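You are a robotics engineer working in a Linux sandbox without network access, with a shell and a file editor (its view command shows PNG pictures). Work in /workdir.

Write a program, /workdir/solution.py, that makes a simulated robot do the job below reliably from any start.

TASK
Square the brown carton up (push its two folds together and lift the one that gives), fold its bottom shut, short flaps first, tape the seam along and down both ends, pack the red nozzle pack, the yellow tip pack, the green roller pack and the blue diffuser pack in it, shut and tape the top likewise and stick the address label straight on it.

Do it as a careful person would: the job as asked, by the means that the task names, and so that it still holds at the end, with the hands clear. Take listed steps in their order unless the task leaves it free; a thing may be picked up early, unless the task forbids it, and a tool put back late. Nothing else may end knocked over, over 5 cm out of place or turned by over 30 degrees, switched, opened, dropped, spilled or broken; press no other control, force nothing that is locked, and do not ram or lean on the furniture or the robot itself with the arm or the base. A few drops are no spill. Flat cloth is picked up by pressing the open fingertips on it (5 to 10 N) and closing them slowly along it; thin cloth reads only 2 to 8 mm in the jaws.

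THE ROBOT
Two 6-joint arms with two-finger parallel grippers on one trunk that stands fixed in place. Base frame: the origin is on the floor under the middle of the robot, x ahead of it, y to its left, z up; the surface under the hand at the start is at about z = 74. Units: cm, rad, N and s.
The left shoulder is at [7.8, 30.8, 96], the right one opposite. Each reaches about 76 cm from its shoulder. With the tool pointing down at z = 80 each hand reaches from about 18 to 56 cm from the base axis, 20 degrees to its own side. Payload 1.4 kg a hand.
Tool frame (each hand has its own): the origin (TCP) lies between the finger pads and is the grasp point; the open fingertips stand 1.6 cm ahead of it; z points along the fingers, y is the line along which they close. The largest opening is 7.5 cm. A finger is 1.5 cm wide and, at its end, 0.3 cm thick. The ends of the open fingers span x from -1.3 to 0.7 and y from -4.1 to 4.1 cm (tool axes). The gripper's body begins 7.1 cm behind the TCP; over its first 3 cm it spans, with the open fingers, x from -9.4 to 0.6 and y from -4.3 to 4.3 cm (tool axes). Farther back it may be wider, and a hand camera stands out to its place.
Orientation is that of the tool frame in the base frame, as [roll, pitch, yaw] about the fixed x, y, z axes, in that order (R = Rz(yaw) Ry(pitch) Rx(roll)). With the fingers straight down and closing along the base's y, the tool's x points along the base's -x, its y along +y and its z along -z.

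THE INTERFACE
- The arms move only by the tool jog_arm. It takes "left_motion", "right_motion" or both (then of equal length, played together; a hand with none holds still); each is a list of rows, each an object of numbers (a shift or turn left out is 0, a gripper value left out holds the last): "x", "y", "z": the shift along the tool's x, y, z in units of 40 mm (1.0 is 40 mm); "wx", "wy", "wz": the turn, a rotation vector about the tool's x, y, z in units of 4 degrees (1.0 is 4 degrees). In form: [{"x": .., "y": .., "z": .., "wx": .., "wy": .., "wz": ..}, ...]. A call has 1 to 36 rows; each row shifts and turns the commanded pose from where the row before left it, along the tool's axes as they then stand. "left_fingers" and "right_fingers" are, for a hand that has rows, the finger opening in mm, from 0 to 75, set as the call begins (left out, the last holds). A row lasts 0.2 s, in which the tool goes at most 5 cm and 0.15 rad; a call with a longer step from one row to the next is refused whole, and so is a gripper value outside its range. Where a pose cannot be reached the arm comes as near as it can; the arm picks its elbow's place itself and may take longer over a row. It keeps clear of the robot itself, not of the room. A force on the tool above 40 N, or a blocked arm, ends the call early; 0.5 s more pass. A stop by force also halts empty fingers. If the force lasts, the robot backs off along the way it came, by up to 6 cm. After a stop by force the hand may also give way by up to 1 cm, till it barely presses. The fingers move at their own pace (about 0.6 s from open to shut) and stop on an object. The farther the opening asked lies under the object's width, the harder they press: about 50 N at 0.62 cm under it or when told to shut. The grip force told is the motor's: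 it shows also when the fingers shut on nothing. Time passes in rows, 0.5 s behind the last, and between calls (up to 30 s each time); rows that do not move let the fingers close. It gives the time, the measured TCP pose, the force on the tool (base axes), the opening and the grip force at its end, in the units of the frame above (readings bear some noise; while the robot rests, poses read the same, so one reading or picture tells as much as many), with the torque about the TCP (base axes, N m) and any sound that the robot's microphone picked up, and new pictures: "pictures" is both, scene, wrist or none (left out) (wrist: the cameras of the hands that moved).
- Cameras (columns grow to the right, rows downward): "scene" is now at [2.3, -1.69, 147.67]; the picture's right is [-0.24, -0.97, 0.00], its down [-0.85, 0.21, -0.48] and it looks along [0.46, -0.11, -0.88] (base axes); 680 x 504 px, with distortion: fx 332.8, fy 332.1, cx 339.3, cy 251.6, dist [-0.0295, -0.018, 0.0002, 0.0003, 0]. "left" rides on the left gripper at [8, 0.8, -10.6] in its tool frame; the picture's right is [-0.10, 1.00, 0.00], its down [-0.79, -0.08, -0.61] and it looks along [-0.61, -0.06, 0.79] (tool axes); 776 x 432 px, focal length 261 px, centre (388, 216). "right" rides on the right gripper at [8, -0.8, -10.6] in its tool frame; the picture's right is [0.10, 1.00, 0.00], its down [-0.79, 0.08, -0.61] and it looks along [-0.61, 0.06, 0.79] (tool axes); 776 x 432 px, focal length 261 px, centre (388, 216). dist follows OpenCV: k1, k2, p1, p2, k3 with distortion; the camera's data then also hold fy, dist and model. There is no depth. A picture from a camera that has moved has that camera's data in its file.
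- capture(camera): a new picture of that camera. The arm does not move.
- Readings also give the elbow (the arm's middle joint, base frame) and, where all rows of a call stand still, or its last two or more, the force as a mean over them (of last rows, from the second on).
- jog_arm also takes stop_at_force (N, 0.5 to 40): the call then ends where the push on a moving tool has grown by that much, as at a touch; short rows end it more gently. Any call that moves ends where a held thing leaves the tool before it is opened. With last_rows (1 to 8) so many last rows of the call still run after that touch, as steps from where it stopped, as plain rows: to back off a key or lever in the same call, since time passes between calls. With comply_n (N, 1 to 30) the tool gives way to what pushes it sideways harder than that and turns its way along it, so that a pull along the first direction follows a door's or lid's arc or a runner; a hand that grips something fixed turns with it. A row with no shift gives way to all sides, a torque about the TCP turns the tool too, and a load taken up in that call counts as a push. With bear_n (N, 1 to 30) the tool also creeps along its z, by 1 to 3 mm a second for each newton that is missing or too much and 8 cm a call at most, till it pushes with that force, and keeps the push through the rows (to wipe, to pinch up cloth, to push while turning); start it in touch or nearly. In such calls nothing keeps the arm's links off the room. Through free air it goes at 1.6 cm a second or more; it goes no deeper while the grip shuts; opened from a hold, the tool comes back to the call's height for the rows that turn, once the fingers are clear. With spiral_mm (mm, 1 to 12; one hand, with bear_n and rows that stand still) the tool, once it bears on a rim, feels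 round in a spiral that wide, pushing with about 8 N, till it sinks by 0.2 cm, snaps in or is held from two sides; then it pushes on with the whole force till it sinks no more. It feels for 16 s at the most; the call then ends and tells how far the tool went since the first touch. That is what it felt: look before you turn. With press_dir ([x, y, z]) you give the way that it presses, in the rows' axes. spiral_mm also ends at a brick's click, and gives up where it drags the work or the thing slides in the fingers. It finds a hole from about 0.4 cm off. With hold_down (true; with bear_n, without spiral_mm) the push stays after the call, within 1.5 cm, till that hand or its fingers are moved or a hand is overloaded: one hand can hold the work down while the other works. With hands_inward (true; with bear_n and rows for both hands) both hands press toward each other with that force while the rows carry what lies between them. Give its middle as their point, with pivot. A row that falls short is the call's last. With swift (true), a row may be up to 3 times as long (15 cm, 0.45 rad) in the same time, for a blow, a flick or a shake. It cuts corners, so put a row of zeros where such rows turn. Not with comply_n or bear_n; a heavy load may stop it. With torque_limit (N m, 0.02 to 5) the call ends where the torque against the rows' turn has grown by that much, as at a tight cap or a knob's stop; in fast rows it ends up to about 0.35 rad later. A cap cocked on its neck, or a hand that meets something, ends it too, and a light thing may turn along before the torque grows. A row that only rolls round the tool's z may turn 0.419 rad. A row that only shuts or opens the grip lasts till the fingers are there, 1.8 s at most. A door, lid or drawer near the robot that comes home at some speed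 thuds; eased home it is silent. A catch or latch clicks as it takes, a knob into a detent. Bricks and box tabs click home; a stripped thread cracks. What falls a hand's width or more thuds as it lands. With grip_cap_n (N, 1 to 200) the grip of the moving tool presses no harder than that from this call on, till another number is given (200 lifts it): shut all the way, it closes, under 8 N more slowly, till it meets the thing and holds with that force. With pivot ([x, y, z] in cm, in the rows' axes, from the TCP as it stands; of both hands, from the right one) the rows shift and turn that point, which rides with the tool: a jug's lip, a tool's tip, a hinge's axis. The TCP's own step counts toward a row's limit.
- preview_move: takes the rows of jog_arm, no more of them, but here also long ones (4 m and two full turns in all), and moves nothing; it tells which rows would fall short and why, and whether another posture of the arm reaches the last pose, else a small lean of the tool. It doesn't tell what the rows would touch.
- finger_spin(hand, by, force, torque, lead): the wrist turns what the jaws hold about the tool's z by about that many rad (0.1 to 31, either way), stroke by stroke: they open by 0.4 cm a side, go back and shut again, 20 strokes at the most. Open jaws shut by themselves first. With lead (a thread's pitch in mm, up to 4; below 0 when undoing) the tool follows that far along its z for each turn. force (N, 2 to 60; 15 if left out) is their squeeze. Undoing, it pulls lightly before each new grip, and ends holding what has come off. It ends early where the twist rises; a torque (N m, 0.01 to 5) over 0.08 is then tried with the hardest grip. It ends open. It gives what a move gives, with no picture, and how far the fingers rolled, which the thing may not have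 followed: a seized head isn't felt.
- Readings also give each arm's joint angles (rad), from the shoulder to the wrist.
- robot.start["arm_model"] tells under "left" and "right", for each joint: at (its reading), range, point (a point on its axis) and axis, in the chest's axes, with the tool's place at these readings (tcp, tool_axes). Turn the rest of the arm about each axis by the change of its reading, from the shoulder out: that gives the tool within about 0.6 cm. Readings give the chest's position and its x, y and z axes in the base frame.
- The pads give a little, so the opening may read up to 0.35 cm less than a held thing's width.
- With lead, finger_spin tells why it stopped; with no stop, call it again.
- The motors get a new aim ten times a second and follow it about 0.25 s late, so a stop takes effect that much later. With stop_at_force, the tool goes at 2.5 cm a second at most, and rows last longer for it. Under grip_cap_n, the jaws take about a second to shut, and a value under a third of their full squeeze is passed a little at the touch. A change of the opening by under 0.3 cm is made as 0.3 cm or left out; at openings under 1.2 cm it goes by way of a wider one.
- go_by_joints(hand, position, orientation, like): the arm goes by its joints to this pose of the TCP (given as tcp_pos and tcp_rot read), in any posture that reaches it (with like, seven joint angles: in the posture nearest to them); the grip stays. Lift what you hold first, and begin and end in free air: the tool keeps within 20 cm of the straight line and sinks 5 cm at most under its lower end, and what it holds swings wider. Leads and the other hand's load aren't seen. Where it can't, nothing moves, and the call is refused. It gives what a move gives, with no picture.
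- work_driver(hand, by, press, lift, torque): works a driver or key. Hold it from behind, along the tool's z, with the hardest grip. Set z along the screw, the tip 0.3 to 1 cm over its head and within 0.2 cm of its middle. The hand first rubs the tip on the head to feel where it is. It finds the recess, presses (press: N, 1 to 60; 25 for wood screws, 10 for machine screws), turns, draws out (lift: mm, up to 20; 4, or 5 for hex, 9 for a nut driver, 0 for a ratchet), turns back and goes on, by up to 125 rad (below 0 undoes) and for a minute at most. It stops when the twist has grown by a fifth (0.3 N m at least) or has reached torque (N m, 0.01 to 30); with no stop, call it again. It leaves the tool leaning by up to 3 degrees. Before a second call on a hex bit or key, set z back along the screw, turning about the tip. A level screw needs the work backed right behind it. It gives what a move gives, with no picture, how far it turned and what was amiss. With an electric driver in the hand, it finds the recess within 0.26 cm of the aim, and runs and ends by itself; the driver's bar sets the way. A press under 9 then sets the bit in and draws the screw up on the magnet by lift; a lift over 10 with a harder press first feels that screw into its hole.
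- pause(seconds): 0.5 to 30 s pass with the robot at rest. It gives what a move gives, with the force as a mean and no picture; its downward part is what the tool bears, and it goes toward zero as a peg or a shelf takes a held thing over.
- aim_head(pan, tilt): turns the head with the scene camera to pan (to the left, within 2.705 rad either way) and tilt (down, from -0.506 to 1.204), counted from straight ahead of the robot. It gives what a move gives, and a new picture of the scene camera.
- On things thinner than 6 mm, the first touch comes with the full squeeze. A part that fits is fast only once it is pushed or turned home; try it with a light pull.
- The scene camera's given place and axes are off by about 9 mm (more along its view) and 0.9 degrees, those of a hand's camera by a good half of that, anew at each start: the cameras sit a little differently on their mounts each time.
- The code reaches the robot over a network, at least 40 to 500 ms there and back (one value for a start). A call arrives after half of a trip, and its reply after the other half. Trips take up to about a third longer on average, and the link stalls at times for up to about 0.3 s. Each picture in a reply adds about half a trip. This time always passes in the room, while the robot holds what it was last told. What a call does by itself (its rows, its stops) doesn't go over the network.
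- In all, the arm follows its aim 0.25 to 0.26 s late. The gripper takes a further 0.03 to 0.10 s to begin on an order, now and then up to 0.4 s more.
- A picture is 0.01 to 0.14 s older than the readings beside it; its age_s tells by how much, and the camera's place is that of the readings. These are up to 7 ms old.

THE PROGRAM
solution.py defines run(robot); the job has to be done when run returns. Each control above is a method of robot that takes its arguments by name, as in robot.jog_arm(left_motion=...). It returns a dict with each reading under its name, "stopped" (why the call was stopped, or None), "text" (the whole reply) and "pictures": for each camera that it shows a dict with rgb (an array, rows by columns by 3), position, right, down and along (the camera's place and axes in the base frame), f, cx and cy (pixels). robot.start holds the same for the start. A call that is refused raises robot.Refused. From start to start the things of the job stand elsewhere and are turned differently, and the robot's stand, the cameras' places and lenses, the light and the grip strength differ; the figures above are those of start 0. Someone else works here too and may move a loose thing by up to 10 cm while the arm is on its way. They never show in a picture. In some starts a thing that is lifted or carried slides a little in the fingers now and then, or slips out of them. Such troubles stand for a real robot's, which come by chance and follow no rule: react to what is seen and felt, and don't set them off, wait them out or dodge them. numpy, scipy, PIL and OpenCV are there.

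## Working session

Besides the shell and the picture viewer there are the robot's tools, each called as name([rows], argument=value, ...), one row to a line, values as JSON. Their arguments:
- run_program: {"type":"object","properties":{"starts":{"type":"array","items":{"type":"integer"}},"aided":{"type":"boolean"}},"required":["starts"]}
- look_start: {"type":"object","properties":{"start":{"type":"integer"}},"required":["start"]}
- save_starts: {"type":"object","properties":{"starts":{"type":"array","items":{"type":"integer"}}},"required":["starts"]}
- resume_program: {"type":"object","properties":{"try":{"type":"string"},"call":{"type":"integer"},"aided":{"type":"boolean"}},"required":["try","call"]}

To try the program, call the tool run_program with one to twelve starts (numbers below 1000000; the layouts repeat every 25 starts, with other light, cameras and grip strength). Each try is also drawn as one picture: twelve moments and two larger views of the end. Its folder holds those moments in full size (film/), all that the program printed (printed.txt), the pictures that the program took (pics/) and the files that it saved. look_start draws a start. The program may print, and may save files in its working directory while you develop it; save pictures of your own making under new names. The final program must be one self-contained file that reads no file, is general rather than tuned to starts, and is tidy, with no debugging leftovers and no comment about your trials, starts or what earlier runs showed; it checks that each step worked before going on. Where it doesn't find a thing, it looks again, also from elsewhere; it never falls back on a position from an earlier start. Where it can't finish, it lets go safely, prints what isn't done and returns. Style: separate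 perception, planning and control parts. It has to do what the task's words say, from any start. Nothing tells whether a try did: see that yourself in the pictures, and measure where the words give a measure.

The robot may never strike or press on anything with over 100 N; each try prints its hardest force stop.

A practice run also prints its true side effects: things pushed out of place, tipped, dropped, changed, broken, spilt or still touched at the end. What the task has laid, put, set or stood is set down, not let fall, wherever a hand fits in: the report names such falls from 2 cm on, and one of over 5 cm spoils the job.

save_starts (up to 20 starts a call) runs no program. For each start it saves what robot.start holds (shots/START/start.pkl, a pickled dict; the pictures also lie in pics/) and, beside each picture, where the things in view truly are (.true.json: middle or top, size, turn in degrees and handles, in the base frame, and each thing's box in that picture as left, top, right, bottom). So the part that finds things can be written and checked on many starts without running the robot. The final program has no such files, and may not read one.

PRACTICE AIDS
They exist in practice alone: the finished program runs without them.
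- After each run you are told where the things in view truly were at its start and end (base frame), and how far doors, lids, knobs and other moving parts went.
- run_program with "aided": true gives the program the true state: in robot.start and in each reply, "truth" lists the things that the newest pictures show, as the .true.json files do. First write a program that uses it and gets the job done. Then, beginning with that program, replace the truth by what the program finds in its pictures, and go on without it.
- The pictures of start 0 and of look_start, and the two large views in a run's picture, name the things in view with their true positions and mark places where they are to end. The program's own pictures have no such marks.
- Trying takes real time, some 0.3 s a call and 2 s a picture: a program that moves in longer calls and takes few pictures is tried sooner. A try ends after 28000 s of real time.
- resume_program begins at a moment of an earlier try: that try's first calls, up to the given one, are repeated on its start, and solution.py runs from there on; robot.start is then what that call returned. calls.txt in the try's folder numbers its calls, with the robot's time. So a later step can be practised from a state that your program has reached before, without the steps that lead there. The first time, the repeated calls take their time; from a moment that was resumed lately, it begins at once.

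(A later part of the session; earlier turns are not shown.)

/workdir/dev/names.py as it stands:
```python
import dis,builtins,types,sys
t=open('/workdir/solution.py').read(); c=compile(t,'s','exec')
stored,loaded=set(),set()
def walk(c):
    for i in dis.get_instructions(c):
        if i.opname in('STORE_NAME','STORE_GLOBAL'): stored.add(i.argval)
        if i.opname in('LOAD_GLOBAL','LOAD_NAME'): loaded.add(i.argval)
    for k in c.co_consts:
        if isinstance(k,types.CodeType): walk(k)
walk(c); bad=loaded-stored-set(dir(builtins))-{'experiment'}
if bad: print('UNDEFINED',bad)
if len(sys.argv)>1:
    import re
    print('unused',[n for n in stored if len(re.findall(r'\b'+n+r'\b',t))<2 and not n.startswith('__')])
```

View /workdir/v/m.png

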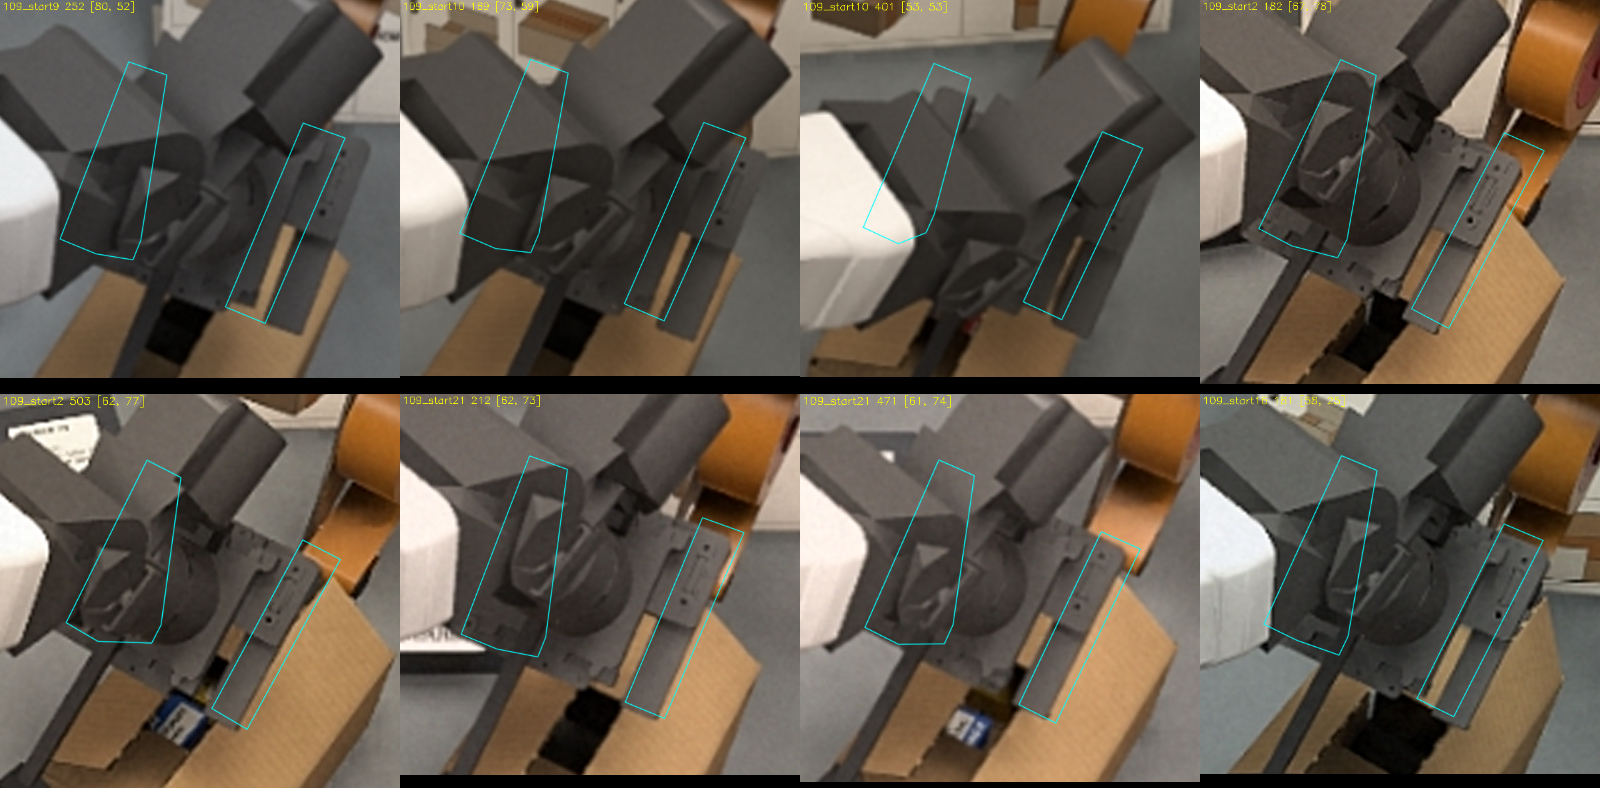

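```bash
cd /workdir; cat mkdev.py; ls dev/x*.py | tail -3; sed -n '/^class Eyes/,$p' src/d_control.py
```

```text
#!/usr/bin/env python3
# mkdev.py [stop_after] [run step|cNN|nNN] [extras]
import sys,glob,pickle,base64,subprocess
subprocess.run(['sh','/workdir/mk.sh','dev/wrap.py']+sys.argv[4:])
t=open('/workdir/solution.py').read()
if len(sys.argv)>1 and sys.argv[1]!='-': t=t.replace('STOP_AFTER = None','STOP_AFTER = '+sys.argv[1])
if len(sys.argv)>3 and sys.argv[2]!='-':
    d=glob.glob(f'/workdir/runs/{sys.argv[2]}*')[0]; S=pickle.load(open(d+'/states.pkl','rb')); key=sys.argv[3]
    if key[0]=='n':
        n=int(key[1:]); L={e[0]:e for e in pickle.load(open(d+'/log.pkl','rb'))}
        s=list(max((s for s in S.values() if s[1]<=n),key=lambda s:s[1])); s[1]=n
        k=max(k for k in L if k<=n and 'left_tcp_pos' in L[k][3]); s[3]={a:b for a,b in L[k][3].items() if a!='truth'}
        aim=L[min(n+1,max(L))][4]
        s[2][1]['arms'][1]['aim']=('@dict',{h:('@nt','Pose',[('@np',v.tolist(),v.shape) for v in a]) for h,a in aim.items()})
        s[2][1]['eyes'][1]['head']=None
    else: s=S[int(key) if key.isdigit() else key]
    t=t.replace('RESUME = None','RESUME = '+repr(base64.b64encode(pickle.dumps(tuple(s),2)).decode())); print('resume',d,'call',s[1])
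open('/workdir/solution.py','w').write(t); compile(t,'solution.py','exec')
subprocess.run(['python3','/workdir/dev/names.py'])
dev/x_anchor.py
dev/x_blk.py
dev/xt.py
class Eyes:
    """Takes pictures and finds the things in them."""

    HEAD_POSES = ((0.0, 1.0), (-0.45, 0.95), (0.35, 1.0))

    def __init__(self, robot, arms):
        self.robot, self.arms = robot, arms
        self.mount, self.head = np.zeros(6), None

    def picture(self, head):
        if head == self.head:
            return self.robot.capture(camera="scene")["pictures"]["scene"]
        self.head = head
        return self.robot.aim_head(pan=head[0], tilt=head[1])["pictures"]["scene"]

    def calibrate(self):
        heads = ((-0.75, 1.1), (0.0, 1.2), (0.75, 1.1), (0.0, 0.65), self.HEAD_POSES[0])
        self.mount = calibrate_head([self.picture(head) for head in heads][::-1])

    def scene(self, head=HEAD_POSES[0]):
        hiding = [arm_balls(side, self.arms.pose(side), hand_balls(side, round(self.arms.opening(side), 1))) for side in SIDES]
        return View(self.picture(head), self.mount, np.vstack(hiding))

    def hand(self, side):
        return View(self.robot.capture(camera=side)["pictures"][side])

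    def find(self, finders):
        """The fits of those things that are found, each by its finder; for what is missed the head looks again, turned."""
        found = {}
        for head in self.HEAD_POSES:
            if len(found) < len(finders):
                view = self.scene(head)
                fits = {name: finder(view) for name, finder in finders.items() if name not in found}
                found.update({name: fit.values for name, fit in fits.items() if trusted(fit)})
        return found
```

```bash
cd /workdir && wc -l src/*.py && python3 dev/names.py u && grep -n "def " src/e_job.py
```

```text
   324 src/a_geometry.py
   463 src/b_perception.py
   133 src/c_planning.py
   632 src/c_poses.py
   170 src/d_control.py
   817 src/e_job.py
  2539 total
unused ['true_box']
6:    def __init__(self, arms, box):
10:    def gun(self):
15:    def place(self):
18:    def correct(self, offset):
22:    def go(self, along, height, lean, force=(0.0, 0.0), learn=(0.6, 0.0, 0.0)):
31:    def __init__(self, robot):
40:    def park(self, *sides):
43:    def look_round(self):
55:    def see_things(self):
65:    def see_carton(self, form=None, near=None):
74:    def approach(self, goals, fingers=None):
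84:    def free_hands(self, tries=3):
107:    def attempt(self, step, *arguments, tries=4):
121:    def drag(self, frames, presses, force):
126:        def hands(frame, before, offsets):
138:    def see_pack_below(self, side, name):
147:    def lay_packs_flat(self):
160:    def take_pack(self, side, name, pick):
183:    def put_pack(self, place):
192:    def clear_away(self, needed):
198:        def in_the_way(name):
203:        def moves(names):
228:    def pull_pack(self, name, frames, presses):
244:    def square_up(self):
255:    def make_room(self, bother):
269:    def see_tube(self):
278:    def open_out(self):
283:        def hands(gap, left_height, right_height):
287:        def tips():
290:        def apart():
310:    def bend_again(self):
318:    def bend_over(self, carton, braced, giving, start):
320:        def hands(angle, radius=SHORT_WALL, effort=1.0):
334:    def carry_tube(self, way):
349:    def true_up(self):
354:        def hands(frame, *state):
362:    def squeeze_along(self, frames, holds, easing=()):
366:        def hands(frame, gap, effort=0.0):
377:    def shift_box(self, goal, distance=2.0, angle=6.0, suits=lambda box: True):
388:    def roll_box(self, plan, roll, form, face, behind=0.0):
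407:    def roll_squeezed(self, grip, ahead, *outcome):
411:        def plan():
418:    def stand_bottom_up(self):
423:    def lay_over(self):
426:    def stand_upright(self):
431:    def shift_for_taping(self, top, distance, angle, least):
433:        def rating(box):
441:    def fold(self, top):
446:    def fold_short_flaps(self, top):
462:    def spread_long_flaps(self, top):
470:    def tuck_short_flaps(self, top):
475:        def hands(angles, efforts=0.0, back=0.0):
478:        def felt():
499:    def fold_long_flaps(self, top):
512:    def fold_flap(self, top, flap, opposite):
537:    def see_gun(self):
541:    def reach_for_gun(self, over, opening):
550:    def tow_gun(self, frames, tow):
567:    def take_gun(self):
582:    def put_gun(self):
592:    def lift_left_hand(self):
595:    def see_shut_box(self, top):
603:    def tape(self, top):
632:    def hold_flaps(self, top):
642:    def tape_first_end(self, roller, top):
661:    def tape_seam(self, roller, top):
666:        def roll(*steps):
693:    def tape_second_end(self, roller, top):
716:    def return_gun(self):
729:    def pack(self, name):
742:    def lower_pack(self, way):
756:    def stick_label(self):
789:    def steps(self):
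806:def run(robot):
```

```bash
cd /workdir && sed -n 28,245p src/e_job.py
```

```text
class Job:
    """The steps of the job. Each starts from what is seen, checks its outcome and may be tried again."""

    def __init__(self, robot):
        self.arms = Arms(robot)
        self.eyes = Eyes(robot, self.arms)
        self.bench = Bench()
        self.station = self.gun_home = self.gun_rest = self.held = None
        self.squeeze, self.unfolded, self.fallen, self.taping_places = LIGHT_SQUEEZE, [], [], {}

    # --- Looking, and getting over trouble ---

    def park(self, *sides):
        self.arms.travel({side: PARKED[side] for side in sides or SIDES}, self.bench.blocks())

    def look_round(self):
        self.park()
        self.eyes.calibrate()
        bench, view = self.bench, self.eyes.scene()
        bench.table = find_table(view)
        bench.leaflet = [solid for solid in [find_leaflet(view, bench.table)] if solid]
        self.see_things()
        expect(len(bench.packs) == len(PACKS), "not all packs are found")
        found = self.eyes.find({"carton": lambda view: find_flat_carton(view, bench.table)})
        bench.carton = on_table(*expect(found, "the flat carton is not found")["carton"])
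        self.gun_home = bench.gun

    def see_things(self):
        """Finds the gun, the label and the loose packs; what the carton hides keeps its place. The hands are parked."""
        bench = self.bench
        found = self.eyes.find({"gun": lambda view: find_gun(view, bench.table), "label": lambda view: find_label(view, bench.table)})
        bench.gun = on_table(*found["gun"]) if "gun" in found else expect(bench.gun, "the tape gun is not found")
        bench.label = on_table(*found["label"]) if "label" in found else expect(bench.label, "the label is not found")
        taken = gun_blocks(bench.gun) + ([bench.solid()] if bench.form is not FLAT else [])
        bench.packs.update(self.eyes.find({name: functools.partial(find_pack, name=name, table=bench.table, taken=taken, fallen=name in self.fallen)
                                           for name in bench.loose}))

    def see_carton(self, form=None, near=None):
        """Finds the carton in a form. Returns the further values of that form."""
        bench = self.bench
        bench.form, bench.carton = form or bench.form, near or bench.carton
        found = self.eyes.find({"carton": lambda view: find_carton(view, bench.table, bench.form, bench.carton)})
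        values = expect(found, "the carton is not seen as it should be")["carton"]
        bench.carton = on_table(*values[:3])
        return values[3:]

    def approach(self, goals, fingers=None):
        """Brings the hands up to the carton, and makes sure that it has stayed where it was."""
        before = self.bench.carton
        expect(min(reach_margin(side, goal) for side, goal in goals.items()) > -0.05, "the carton is out of reach")
        self.arms.travel(goals, self.bench.blocks(), keep=2.0)
        self.arms.settle(goals, fingers)
        self.see_carton()
        expect(alike(before, self.bench.carton, 1.5, 6.0), "the carton has moved")
        self.bench.carton = before

    def free_hands(self, tries=3):
        """Takes the pressure off, sets down what is held and parks the hands."""
        arms = self.arms
        try:
            if self.gun_rest and arms.opening("right") < 1.5 or self.held and arms.opening(self.held[0]) < 2.0:
                self.fallen += [self.held[1]] if self.held else []
                self.gun_rest = self.held = None
                arms.load = {side: np.zeros((0, 4)) for side in SIDES}
            arms.move({"left": arms.pose("left"), "right": carrying(arms.pose("right")) if self.gun_rest else arms.pose("right")})
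            for side in SIDES:
                if not len(arms.load[side]) and 0.6 < arms.opening(side) < 6.5:
                    arms.grip(side, arms.opening(side) + 1.0)
            if self.gun_rest:
                self.park("left")
                self.put_gun()
            if self.held:
                self.put_pack(self.held[-1])
            self.park()
        except Trouble:
            if tries == 1:
                raise
            self.free_hands(tries - 1)

    def attempt(self, step, *arguments, tries=4):
        """Runs a step; after trouble the hands come away and everything is looked at afresh for another try."""
        for left in range(tries, 0, -1):
            try:
                return step(*arguments)
            except Trouble:
                if left == 1:
                    raise
            self.free_hands()
            self.see_things()
            self.see_carton()

    # --- Loose things on the table ---

    def drag(self, frames, presses, force):
        """Drags a flat thing along its frames and a little beyond, for what the fingertips lag; they are over it."""
        arms = self.arms
        frames = frames + [between(frames[0], frames[-1], 1 + 1.0 / max(norm(frames[-1].p - frames[0].p), 4.0))]

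        def hands(frame, before, offsets):
            poses = {}
            for side, press in presses.items():
                way = spot(frame, *press.point) - spot(before, *press.point)
                poses[side] = press_pose(side, shifted(frame, offsets[side]), press, 0.0, force * (0.35 * way / (norm(way) + 0.1) - UP))
            return poses

        arms.move(hands(frames[0], frames[0], dict.fromkeys(presses, np.zeros(3))))
        felt = {side: arms.point(side, finger_edge(-press.camera)) - spot(frames[0], *press.point) for side, press in presses.items()}
        arms.move(together([hands(frame, before, felt) for before, frame in zip(frames, frames[1:])]), step=1.3)
        arms.move({side: [arms.pose(side), shifted(arms.pose(side), UP * 4.0)] for side in presses}, step=1.5)

    def see_pack_below(self, side, name):
        pack = self.bench.packs[name]
        fit = find_pack_below(self.eyes.hand(side), name, pack)
        seen = on_table(*fit.values)
        if trusted(fit) and not alike(seen, pack, 2.5, 20.0):
            self.bench.packs[name] = Pack(*seen, pack.size)
        expect(fit.misfit < 0.3 and alike(seen, pack, 2.5, 20.0), f"the {name} pack has moved")
        return seen

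    def lay_packs_flat(self):
        """Tips over the packs that have landed on end."""
        bench = self.bench
        for name in [name for name, pack in bench.packs.items() if pack.size[2] > 5.0]:
            plan = plan_tipping(bench.packs[name], bench.blocks(name), bench.table)
            if plan:
                side, (start, end) = plan
                self.arms.travel({other(side): PARKED[other(side)], side: start}, bench.blocks(), keep=1.5)
                self.arms.settle({side: start})
                self.arms.move({side: [self.arms.lagging(side, pose) for pose in (end, shifted(end, UP * 4.0))]}, step=0.6)
                self.park()
                self.see_things()

    def take_pack(self, side, name, pick):
        arms, bench = self.arms, self.bench
        pack = bench.packs[name]
        hover = HOVER + pack.size[2] - PACKS[name][2]
        over = pick_pose(pack, pick, hover)
        arms.travel({other(side): PARKED[other(side)], side: over}, bench.blocks())
        arms.settle({side: over}, {side: FULL_OPENING})
        seen = self.see_pack_below(side, name)
        arms.move({side: [arms.lagging(side, pick_pose(seen, pick, height)) for height in (hover - 0.5, 0.0)]}, step=1.2)
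        if arms.pose(side).p[2] > TABLE + GRIP_HEIGHT + 0.5:
            arms.move({side: shifted(arms.aim[side], UP * (TABLE + GRIP_HEIGHT - arms.pose(side).p[2]))})
        if arms.pose(side).p[2] < TABLE + GRIP_HEIGHT + 1.0:
            arms.grip(side, 0.0, 20.0)
        if not 2.2 < arms.opening(side) < 6.6:
            arms.let_go(side, FULL_OPENING)
            arms.move({side: shifted(arms.aim[side], UP * (HOVER + 1.0))}, step=1.5)
            raise Trouble(f"the {name} pack is not in the jaws")
        pick, (length, width, _) = pick._replace(skew=0), pack.size
        hand, body = pick_pose(pack, pick), [spot(pack, end * (length - width) / 2, 0, width / 2) for end in (-1, 1)]
        arms.load[side] = np.array([np.r_[hand.R.T @ (point - hand.p), width / 2] for point in body])
        self.held = side, name, pick, bench.packs.pop(name)
        arms.move({side: shifted(arms.aim[side], UP * HOVER)}, step=1.5)

    def put_pack(self, place):
        arms, bench = self.arms, self.bench
        side, name, pick, _ = self.held
        arms.travel({side: pick_pose(place, pick, HOVER)}, bench.blocks(), keep=1.5)
        arms.move({side: [arms.lagging(side, pick_pose(place, pick, height)) for height in (1.0, -0.5)]})
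        bench.packs[name], self.held = place, None
        arms.let_go(side, min(arms.opening(side) + 2.2, FULL_OPENING))
        arms.move({side: shifted(arms.aim[side], UP * (HOVER + 0.5))}, step=1.8)

    def clear_away(self, needed):
        """Moves the packs out of the room that is needed, to where the left hand can take them later."""
        bench = self.bench
        standing = [box_block(self.station, BOTTOM_UP)]
        self.lay_packs_flat()

        def in_the_way(name):
            pack, earlier = bench.packs[name], list(PACKS)[:list(PACKS).index(name)]
            return (gap_between(pack_block(pack), needed) < -2.0
                    or not plan_pick(name, pack, bench.blocks(name, "carton", *earlier) + standing))

        def moves(names):
            """Ways to set one of them or a neighbour aside, the roomiest first; last, the right hand brings one nearer to the left."""
            beside = [near for near in bench.packs for name in names if 0.0 < norm(bench.packs[near].p - bench.packs[name].p) < 9.5]
            for (side, margin), name in [*itertools.product((("left", 2.8), ("right", 2.8), ("left", 1.3)), names), *itertools.product([("left", 2.8)], beside)]:
                yield side, name, plan_set_aside(side, name, bench.packs[name], bench.blocks(name, "carton"), needed, bench.table, standing, margin)
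            for name in names:
                if not plan_pick(name, bench.packs[name], bench.blocks(name, "carton")):
                    yield "right", name, plan_set_aside("right", name, bench.packs[name], bench.blocks(name, "carton"), [bench.solid()], bench.table, [], 2.8)

        for _ in range(14):
            names = sorted(filter(in_the_way, bench.packs), key=lambda name: norm(bench.packs[name].p - SHOULDER["left"]))
            if not names:
                return
            move = next((move for move in moves(names) if move[2]), None)
            if move:
                side, name, (pick, place) = move
                self.take_pack(side, name, pick)
                self.put_pack(place)
                continue
            pulls = ((name, plan_pull(bench.packs[name], bench.blocks(name, *nudged), bench.table))
                     for nudged in ((), ("carton",)) for name in names[::-1])
            name, (frames, presses) = expect(next((pull for pull in pulls if pull[1]), None), "a pack can be neither taken nor pulled")
            self.pull_pack(name, frames, presses)
        raise Trouble("the packs do not get out of the way")

    def pull_pack(self, name, frames, presses):
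        (side, press), = presses.items()
        over = press_pose(side, frames[0], press, 3.0)
        self.arms.travel({other(side): PARKED[other(side)], side: over}, self.bench.blocks(), keep=2.0)
        self.arms.settle({side: over})
        with contextlib.suppress(Trouble):
            offset = self.see_pack_below(side, name).p - frames[0].p
            frames = [shifted(frame, offset) for frame in frames]
        self.drag(frames, presses, 4.0)
        self.bench.packs[name] = Pack(*frames[-1], self.bench.packs[name].size)
        self.park()
        self.see_things()
        self.see_carton()

    # --- Squaring the carton up ---

    def square_up(self):
        bench = self.bench
```

```bash
cd /workdir && cat src/d_control.py
```

```text
# =====================================================================================================================
# Control: moving the soft arms and the head, and the steps of the job.
# =====================================================================================================================

class Trouble(Exception):
    """A step did not work."""


def expect(condition, trouble):
    """Passes on what holds, and raises Trouble for what does not."""
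    if not condition:
        raise Trouble(trouble)
    return condition


class Arms:
    """Keeps the commanded pose of both hands and turns tool poses into the robot's rows."""

    def __init__(self, robot):
        self.robot = robot
        self.reply = robot.start
        self.aim = {side: self.pose(side) for side in SIDES}
        self.load = {side: np.zeros((0, 4)) for side in SIDES}
        self.heard, self.adrift = "", set()

    def pose(self, side):
        turn = Rotation.from_euler("xyz", self.reply[side + "_tcp_rot"]).as_matrix()
        return Pose(np.array(self.reply[side + "_tcp_pos"], float), turn)

    def point(self, side, offset=TIP):
        return spot(self.pose(side), *offset)

    def opening(self, side):
        return float(self.reply[side + "_finger_gap"])

    def hand(self, side):
        return np.vstack([hand_balls(side, round(self.opening(side), 1)), self.load[side]])

    def lagging(self, side, goal):
        """The command for a goal close by, given how far the hand lags behind its command here."""
        now, aim = self.pose(side), self.aim[side]
        return Pose(goal.p + aim.p - now.p, aim.R @ now.R.T @ goal.R)

    def send(self, paths, fingers, options):
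        """One call of the robot. Returns whether the hands were sent all the way."""
        call = dict(options)
        ways = {side: [self.aim[side]] + path for side, path in paths.items()}
        for side, way in ways.items():
            steps = [np.r_[a.R.T @ (b.p - a.p), np.degrees(turn_of(a.R.T @ b.R))] / 4.0 for a, b in zip(way, way[1:])]
            call[side + "_motion"] = [dict(zip(("x", "y", "z", "wx", "wy", "wz"), map(float, step))) for step in steps]
        call.update({side + "_fingers": float(np.clip(10 * value, 0, 75)) for side, value in fingers.items()})
        try:
            self.reply = self.robot.jog_arm(**call)
        except self.robot.Refused as refusal:
            raise Trouble(f"a move was refused: {refusal}") from refusal
        self.heard += str(self.reply.get("heard") or "")
        stopped, short = self.reply["stopped"], "out of reach" in self.reply["text"]
        for side, way in ways.items():
            self.aim[side] = self.anchor(side) if stopped or short else way[-1]
        expect(not stopped, f"a move was stopped: {stopped}")
        return not short

    def anchor(self, side):
        """Where a call has ended early, the robot's own aim is not known; a move by joints to where the hand stands sets it anew.
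        If that is refused here, the hand is adrift till the end of its next travel."""
        pose = within_reach(side, self.pose(side))
        self.adrift.add(side)
        with contextlib.suppress(self.robot.Refused):
            self.reply = self.robot.go_by_joints(hand=side, position=pose.p.tolist(), orientation=Rotation.from_matrix(pose.R).as_euler("xyz").tolist(),
                                                 like=np.insert(solve_joints(side, pose)[0], 2, 0.0).tolist())
            self.adrift.remove(side)
        return pose

    def move(self, goals, step=1.0, turn=3.5, fingers=None, wait=0, **options):
        """Moves hands in step along straight lines through their goals, at most step cm and turn degrees a row."""
        goals = {side: goal if isinstance(goal, list) else [goal] for side, goal in goals.items()}
        at = {side: self.aim[side] for side in goals}
        paths = {side: [] for side in goals}
        for k in range(max(map(len, goals.values()))):
            to = {side: within_reach(side, goal[min(k, len(goal) - 1)]) for side, goal in goals.items()}
            count = 1 + int(max(max(norm(to[s].p - at[s].p) / step, angle_between(at[s].R, to[s].R) / turn) for s in to))
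            for side in to:
                paths[side] += [between(at[side], to[side], (i + 1) / count) for i in range(count)]
            at = to
        paths = {side: path + path[-1:] * wait for side, path in paths.items()}
        return all(self.send({side: path[first:first + 36] for side, path in paths.items()}, fingers or {}, options)
                   for first in range(0, max(map(len, paths.values())), 36))

    def grip(self, side, opening, force=200.0):
        self.move({side: self.aim[side]}, fingers={side: opening}, wait=3, grip_cap_n=force)

    def let_go(self, side, opening):
        self.load[side] = np.zeros((0, 4))
        self.grip(side, opening)

    def settle(self, goals, fingers=None, tolerance=0.3):
        """Takes out what the hands lag behind their goals, and sets the fingers meanwhile."""
        for _ in range(3):
            again = {}
            for side, goal in goals.items():
                now, aim, goal = self.pose(side), self.aim[side], within_reach(side, goal)
                if norm(goal.p - now.p) > tolerance or side in (fingers or {}):
                    again[side] = Pose(aim.p + np.clip(goal.p - now.p, -1.5, 1.5), between(now, goal, 0.7).R @ now.R.T @ aim.R)
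            if again:
                self.move(again, fingers=fingers, wait=1 if fingers else 0)
            fingers = None

    def travel(self, goals, blocks, keep=2.5, shut=True):
        """Brings hands to their goals by ways that keep clear of the blocks and of each other; empty hands shut."""
        goals = {side: goal for side, goal in goals.items() if not alike(goal, self.aim[side], 0.05, 0.2)}
        hands = {side: self.hand(side) for side in SIDES}
        ways = {}
        for order in itertools.permutations(goals):
            at, ways = dict(self.aim), {}
            for side in order:
                beside = arm_balls(other(side), at[other(side)], hands[other(side)])
                ways[side], at[side] = plan_travel(side, at[side], goals[side], hands[side], blocks, beside, keep), goals[side]
            if all(ways.values()):
                break
        expect(all(ways.values()), "there is no free way for a hand")
        both = len(ways) == 2 and in_step(ways, hands)
        for part in [both] if both else [{side: way} for side, way in ways.items()]:
            fingers = {side: 0.0 for side in part if shut and not len(self.load[side]) and self.opening(side) > 0.2
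                       and clearance(arm_balls(side, self.pose(side), hands[side]), blocks) > 0.5}
            expect(self.move(part, step=4.8, turn=8.2, fingers=fingers), "a hand fell short on its way")
        for side in self.adrift & set(goals):
            self.aim[side] = self.anchor(side)
            self.move({side: goals[side]})

    def pause(self, seconds):
        self.reply = self.robot.pause(seconds=seconds)


class Eyes:
    """Takes pictures and finds the things in them."""

    HEAD_POSES = ((0.0, 1.0), (-0.45, 0.95), (0.35, 1.0))

    def __init__(self, robot, arms):
        self.robot, self.arms = robot, arms
        self.mount, self.head = np.zeros(6), None

    def picture(self, head):
        if head == self.head:
            return self.robot.capture(camera="scene")["pictures"]["scene"]
        self.head = head
        return self.robot.aim_head(pan=head[0], tilt=head[1])["pictures"]["scene"]

    def calibrate(self):
        heads = ((-0.75, 1.1), (0.0, 1.2), (0.75, 1.1), (0.0, 0.65), self.HEAD_POSES[0])
        self.mount = calibrate_head([self.picture(head) for head in heads][::-1])

    def scene(self, head=HEAD_POSES[0]):
        hiding = [arm_balls(side, self.arms.pose(side), hand_balls(side, round(self.arms.opening(side), 1))) for side in SIDES]
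        return View(self.picture(head), self.mount, np.vstack(hiding))

    def hand(self, side):
        return View(self.robot.capture(camera=side)["pictures"][side])

    def find(self, finders):
        """The fits of those things that are found, each by its finder; for what is missed the head looks again, turned."""
        found = {}
        for head in self.HEAD_POSES:
            if len(found) < len(finders):
                view = self.scene(head)
                fits = {name: finder(view) for name, finder in finders.items() if name not in found}
                found.update({name: fit.values for name, fit in fits.items() if trusted(fit)})
        return found
```

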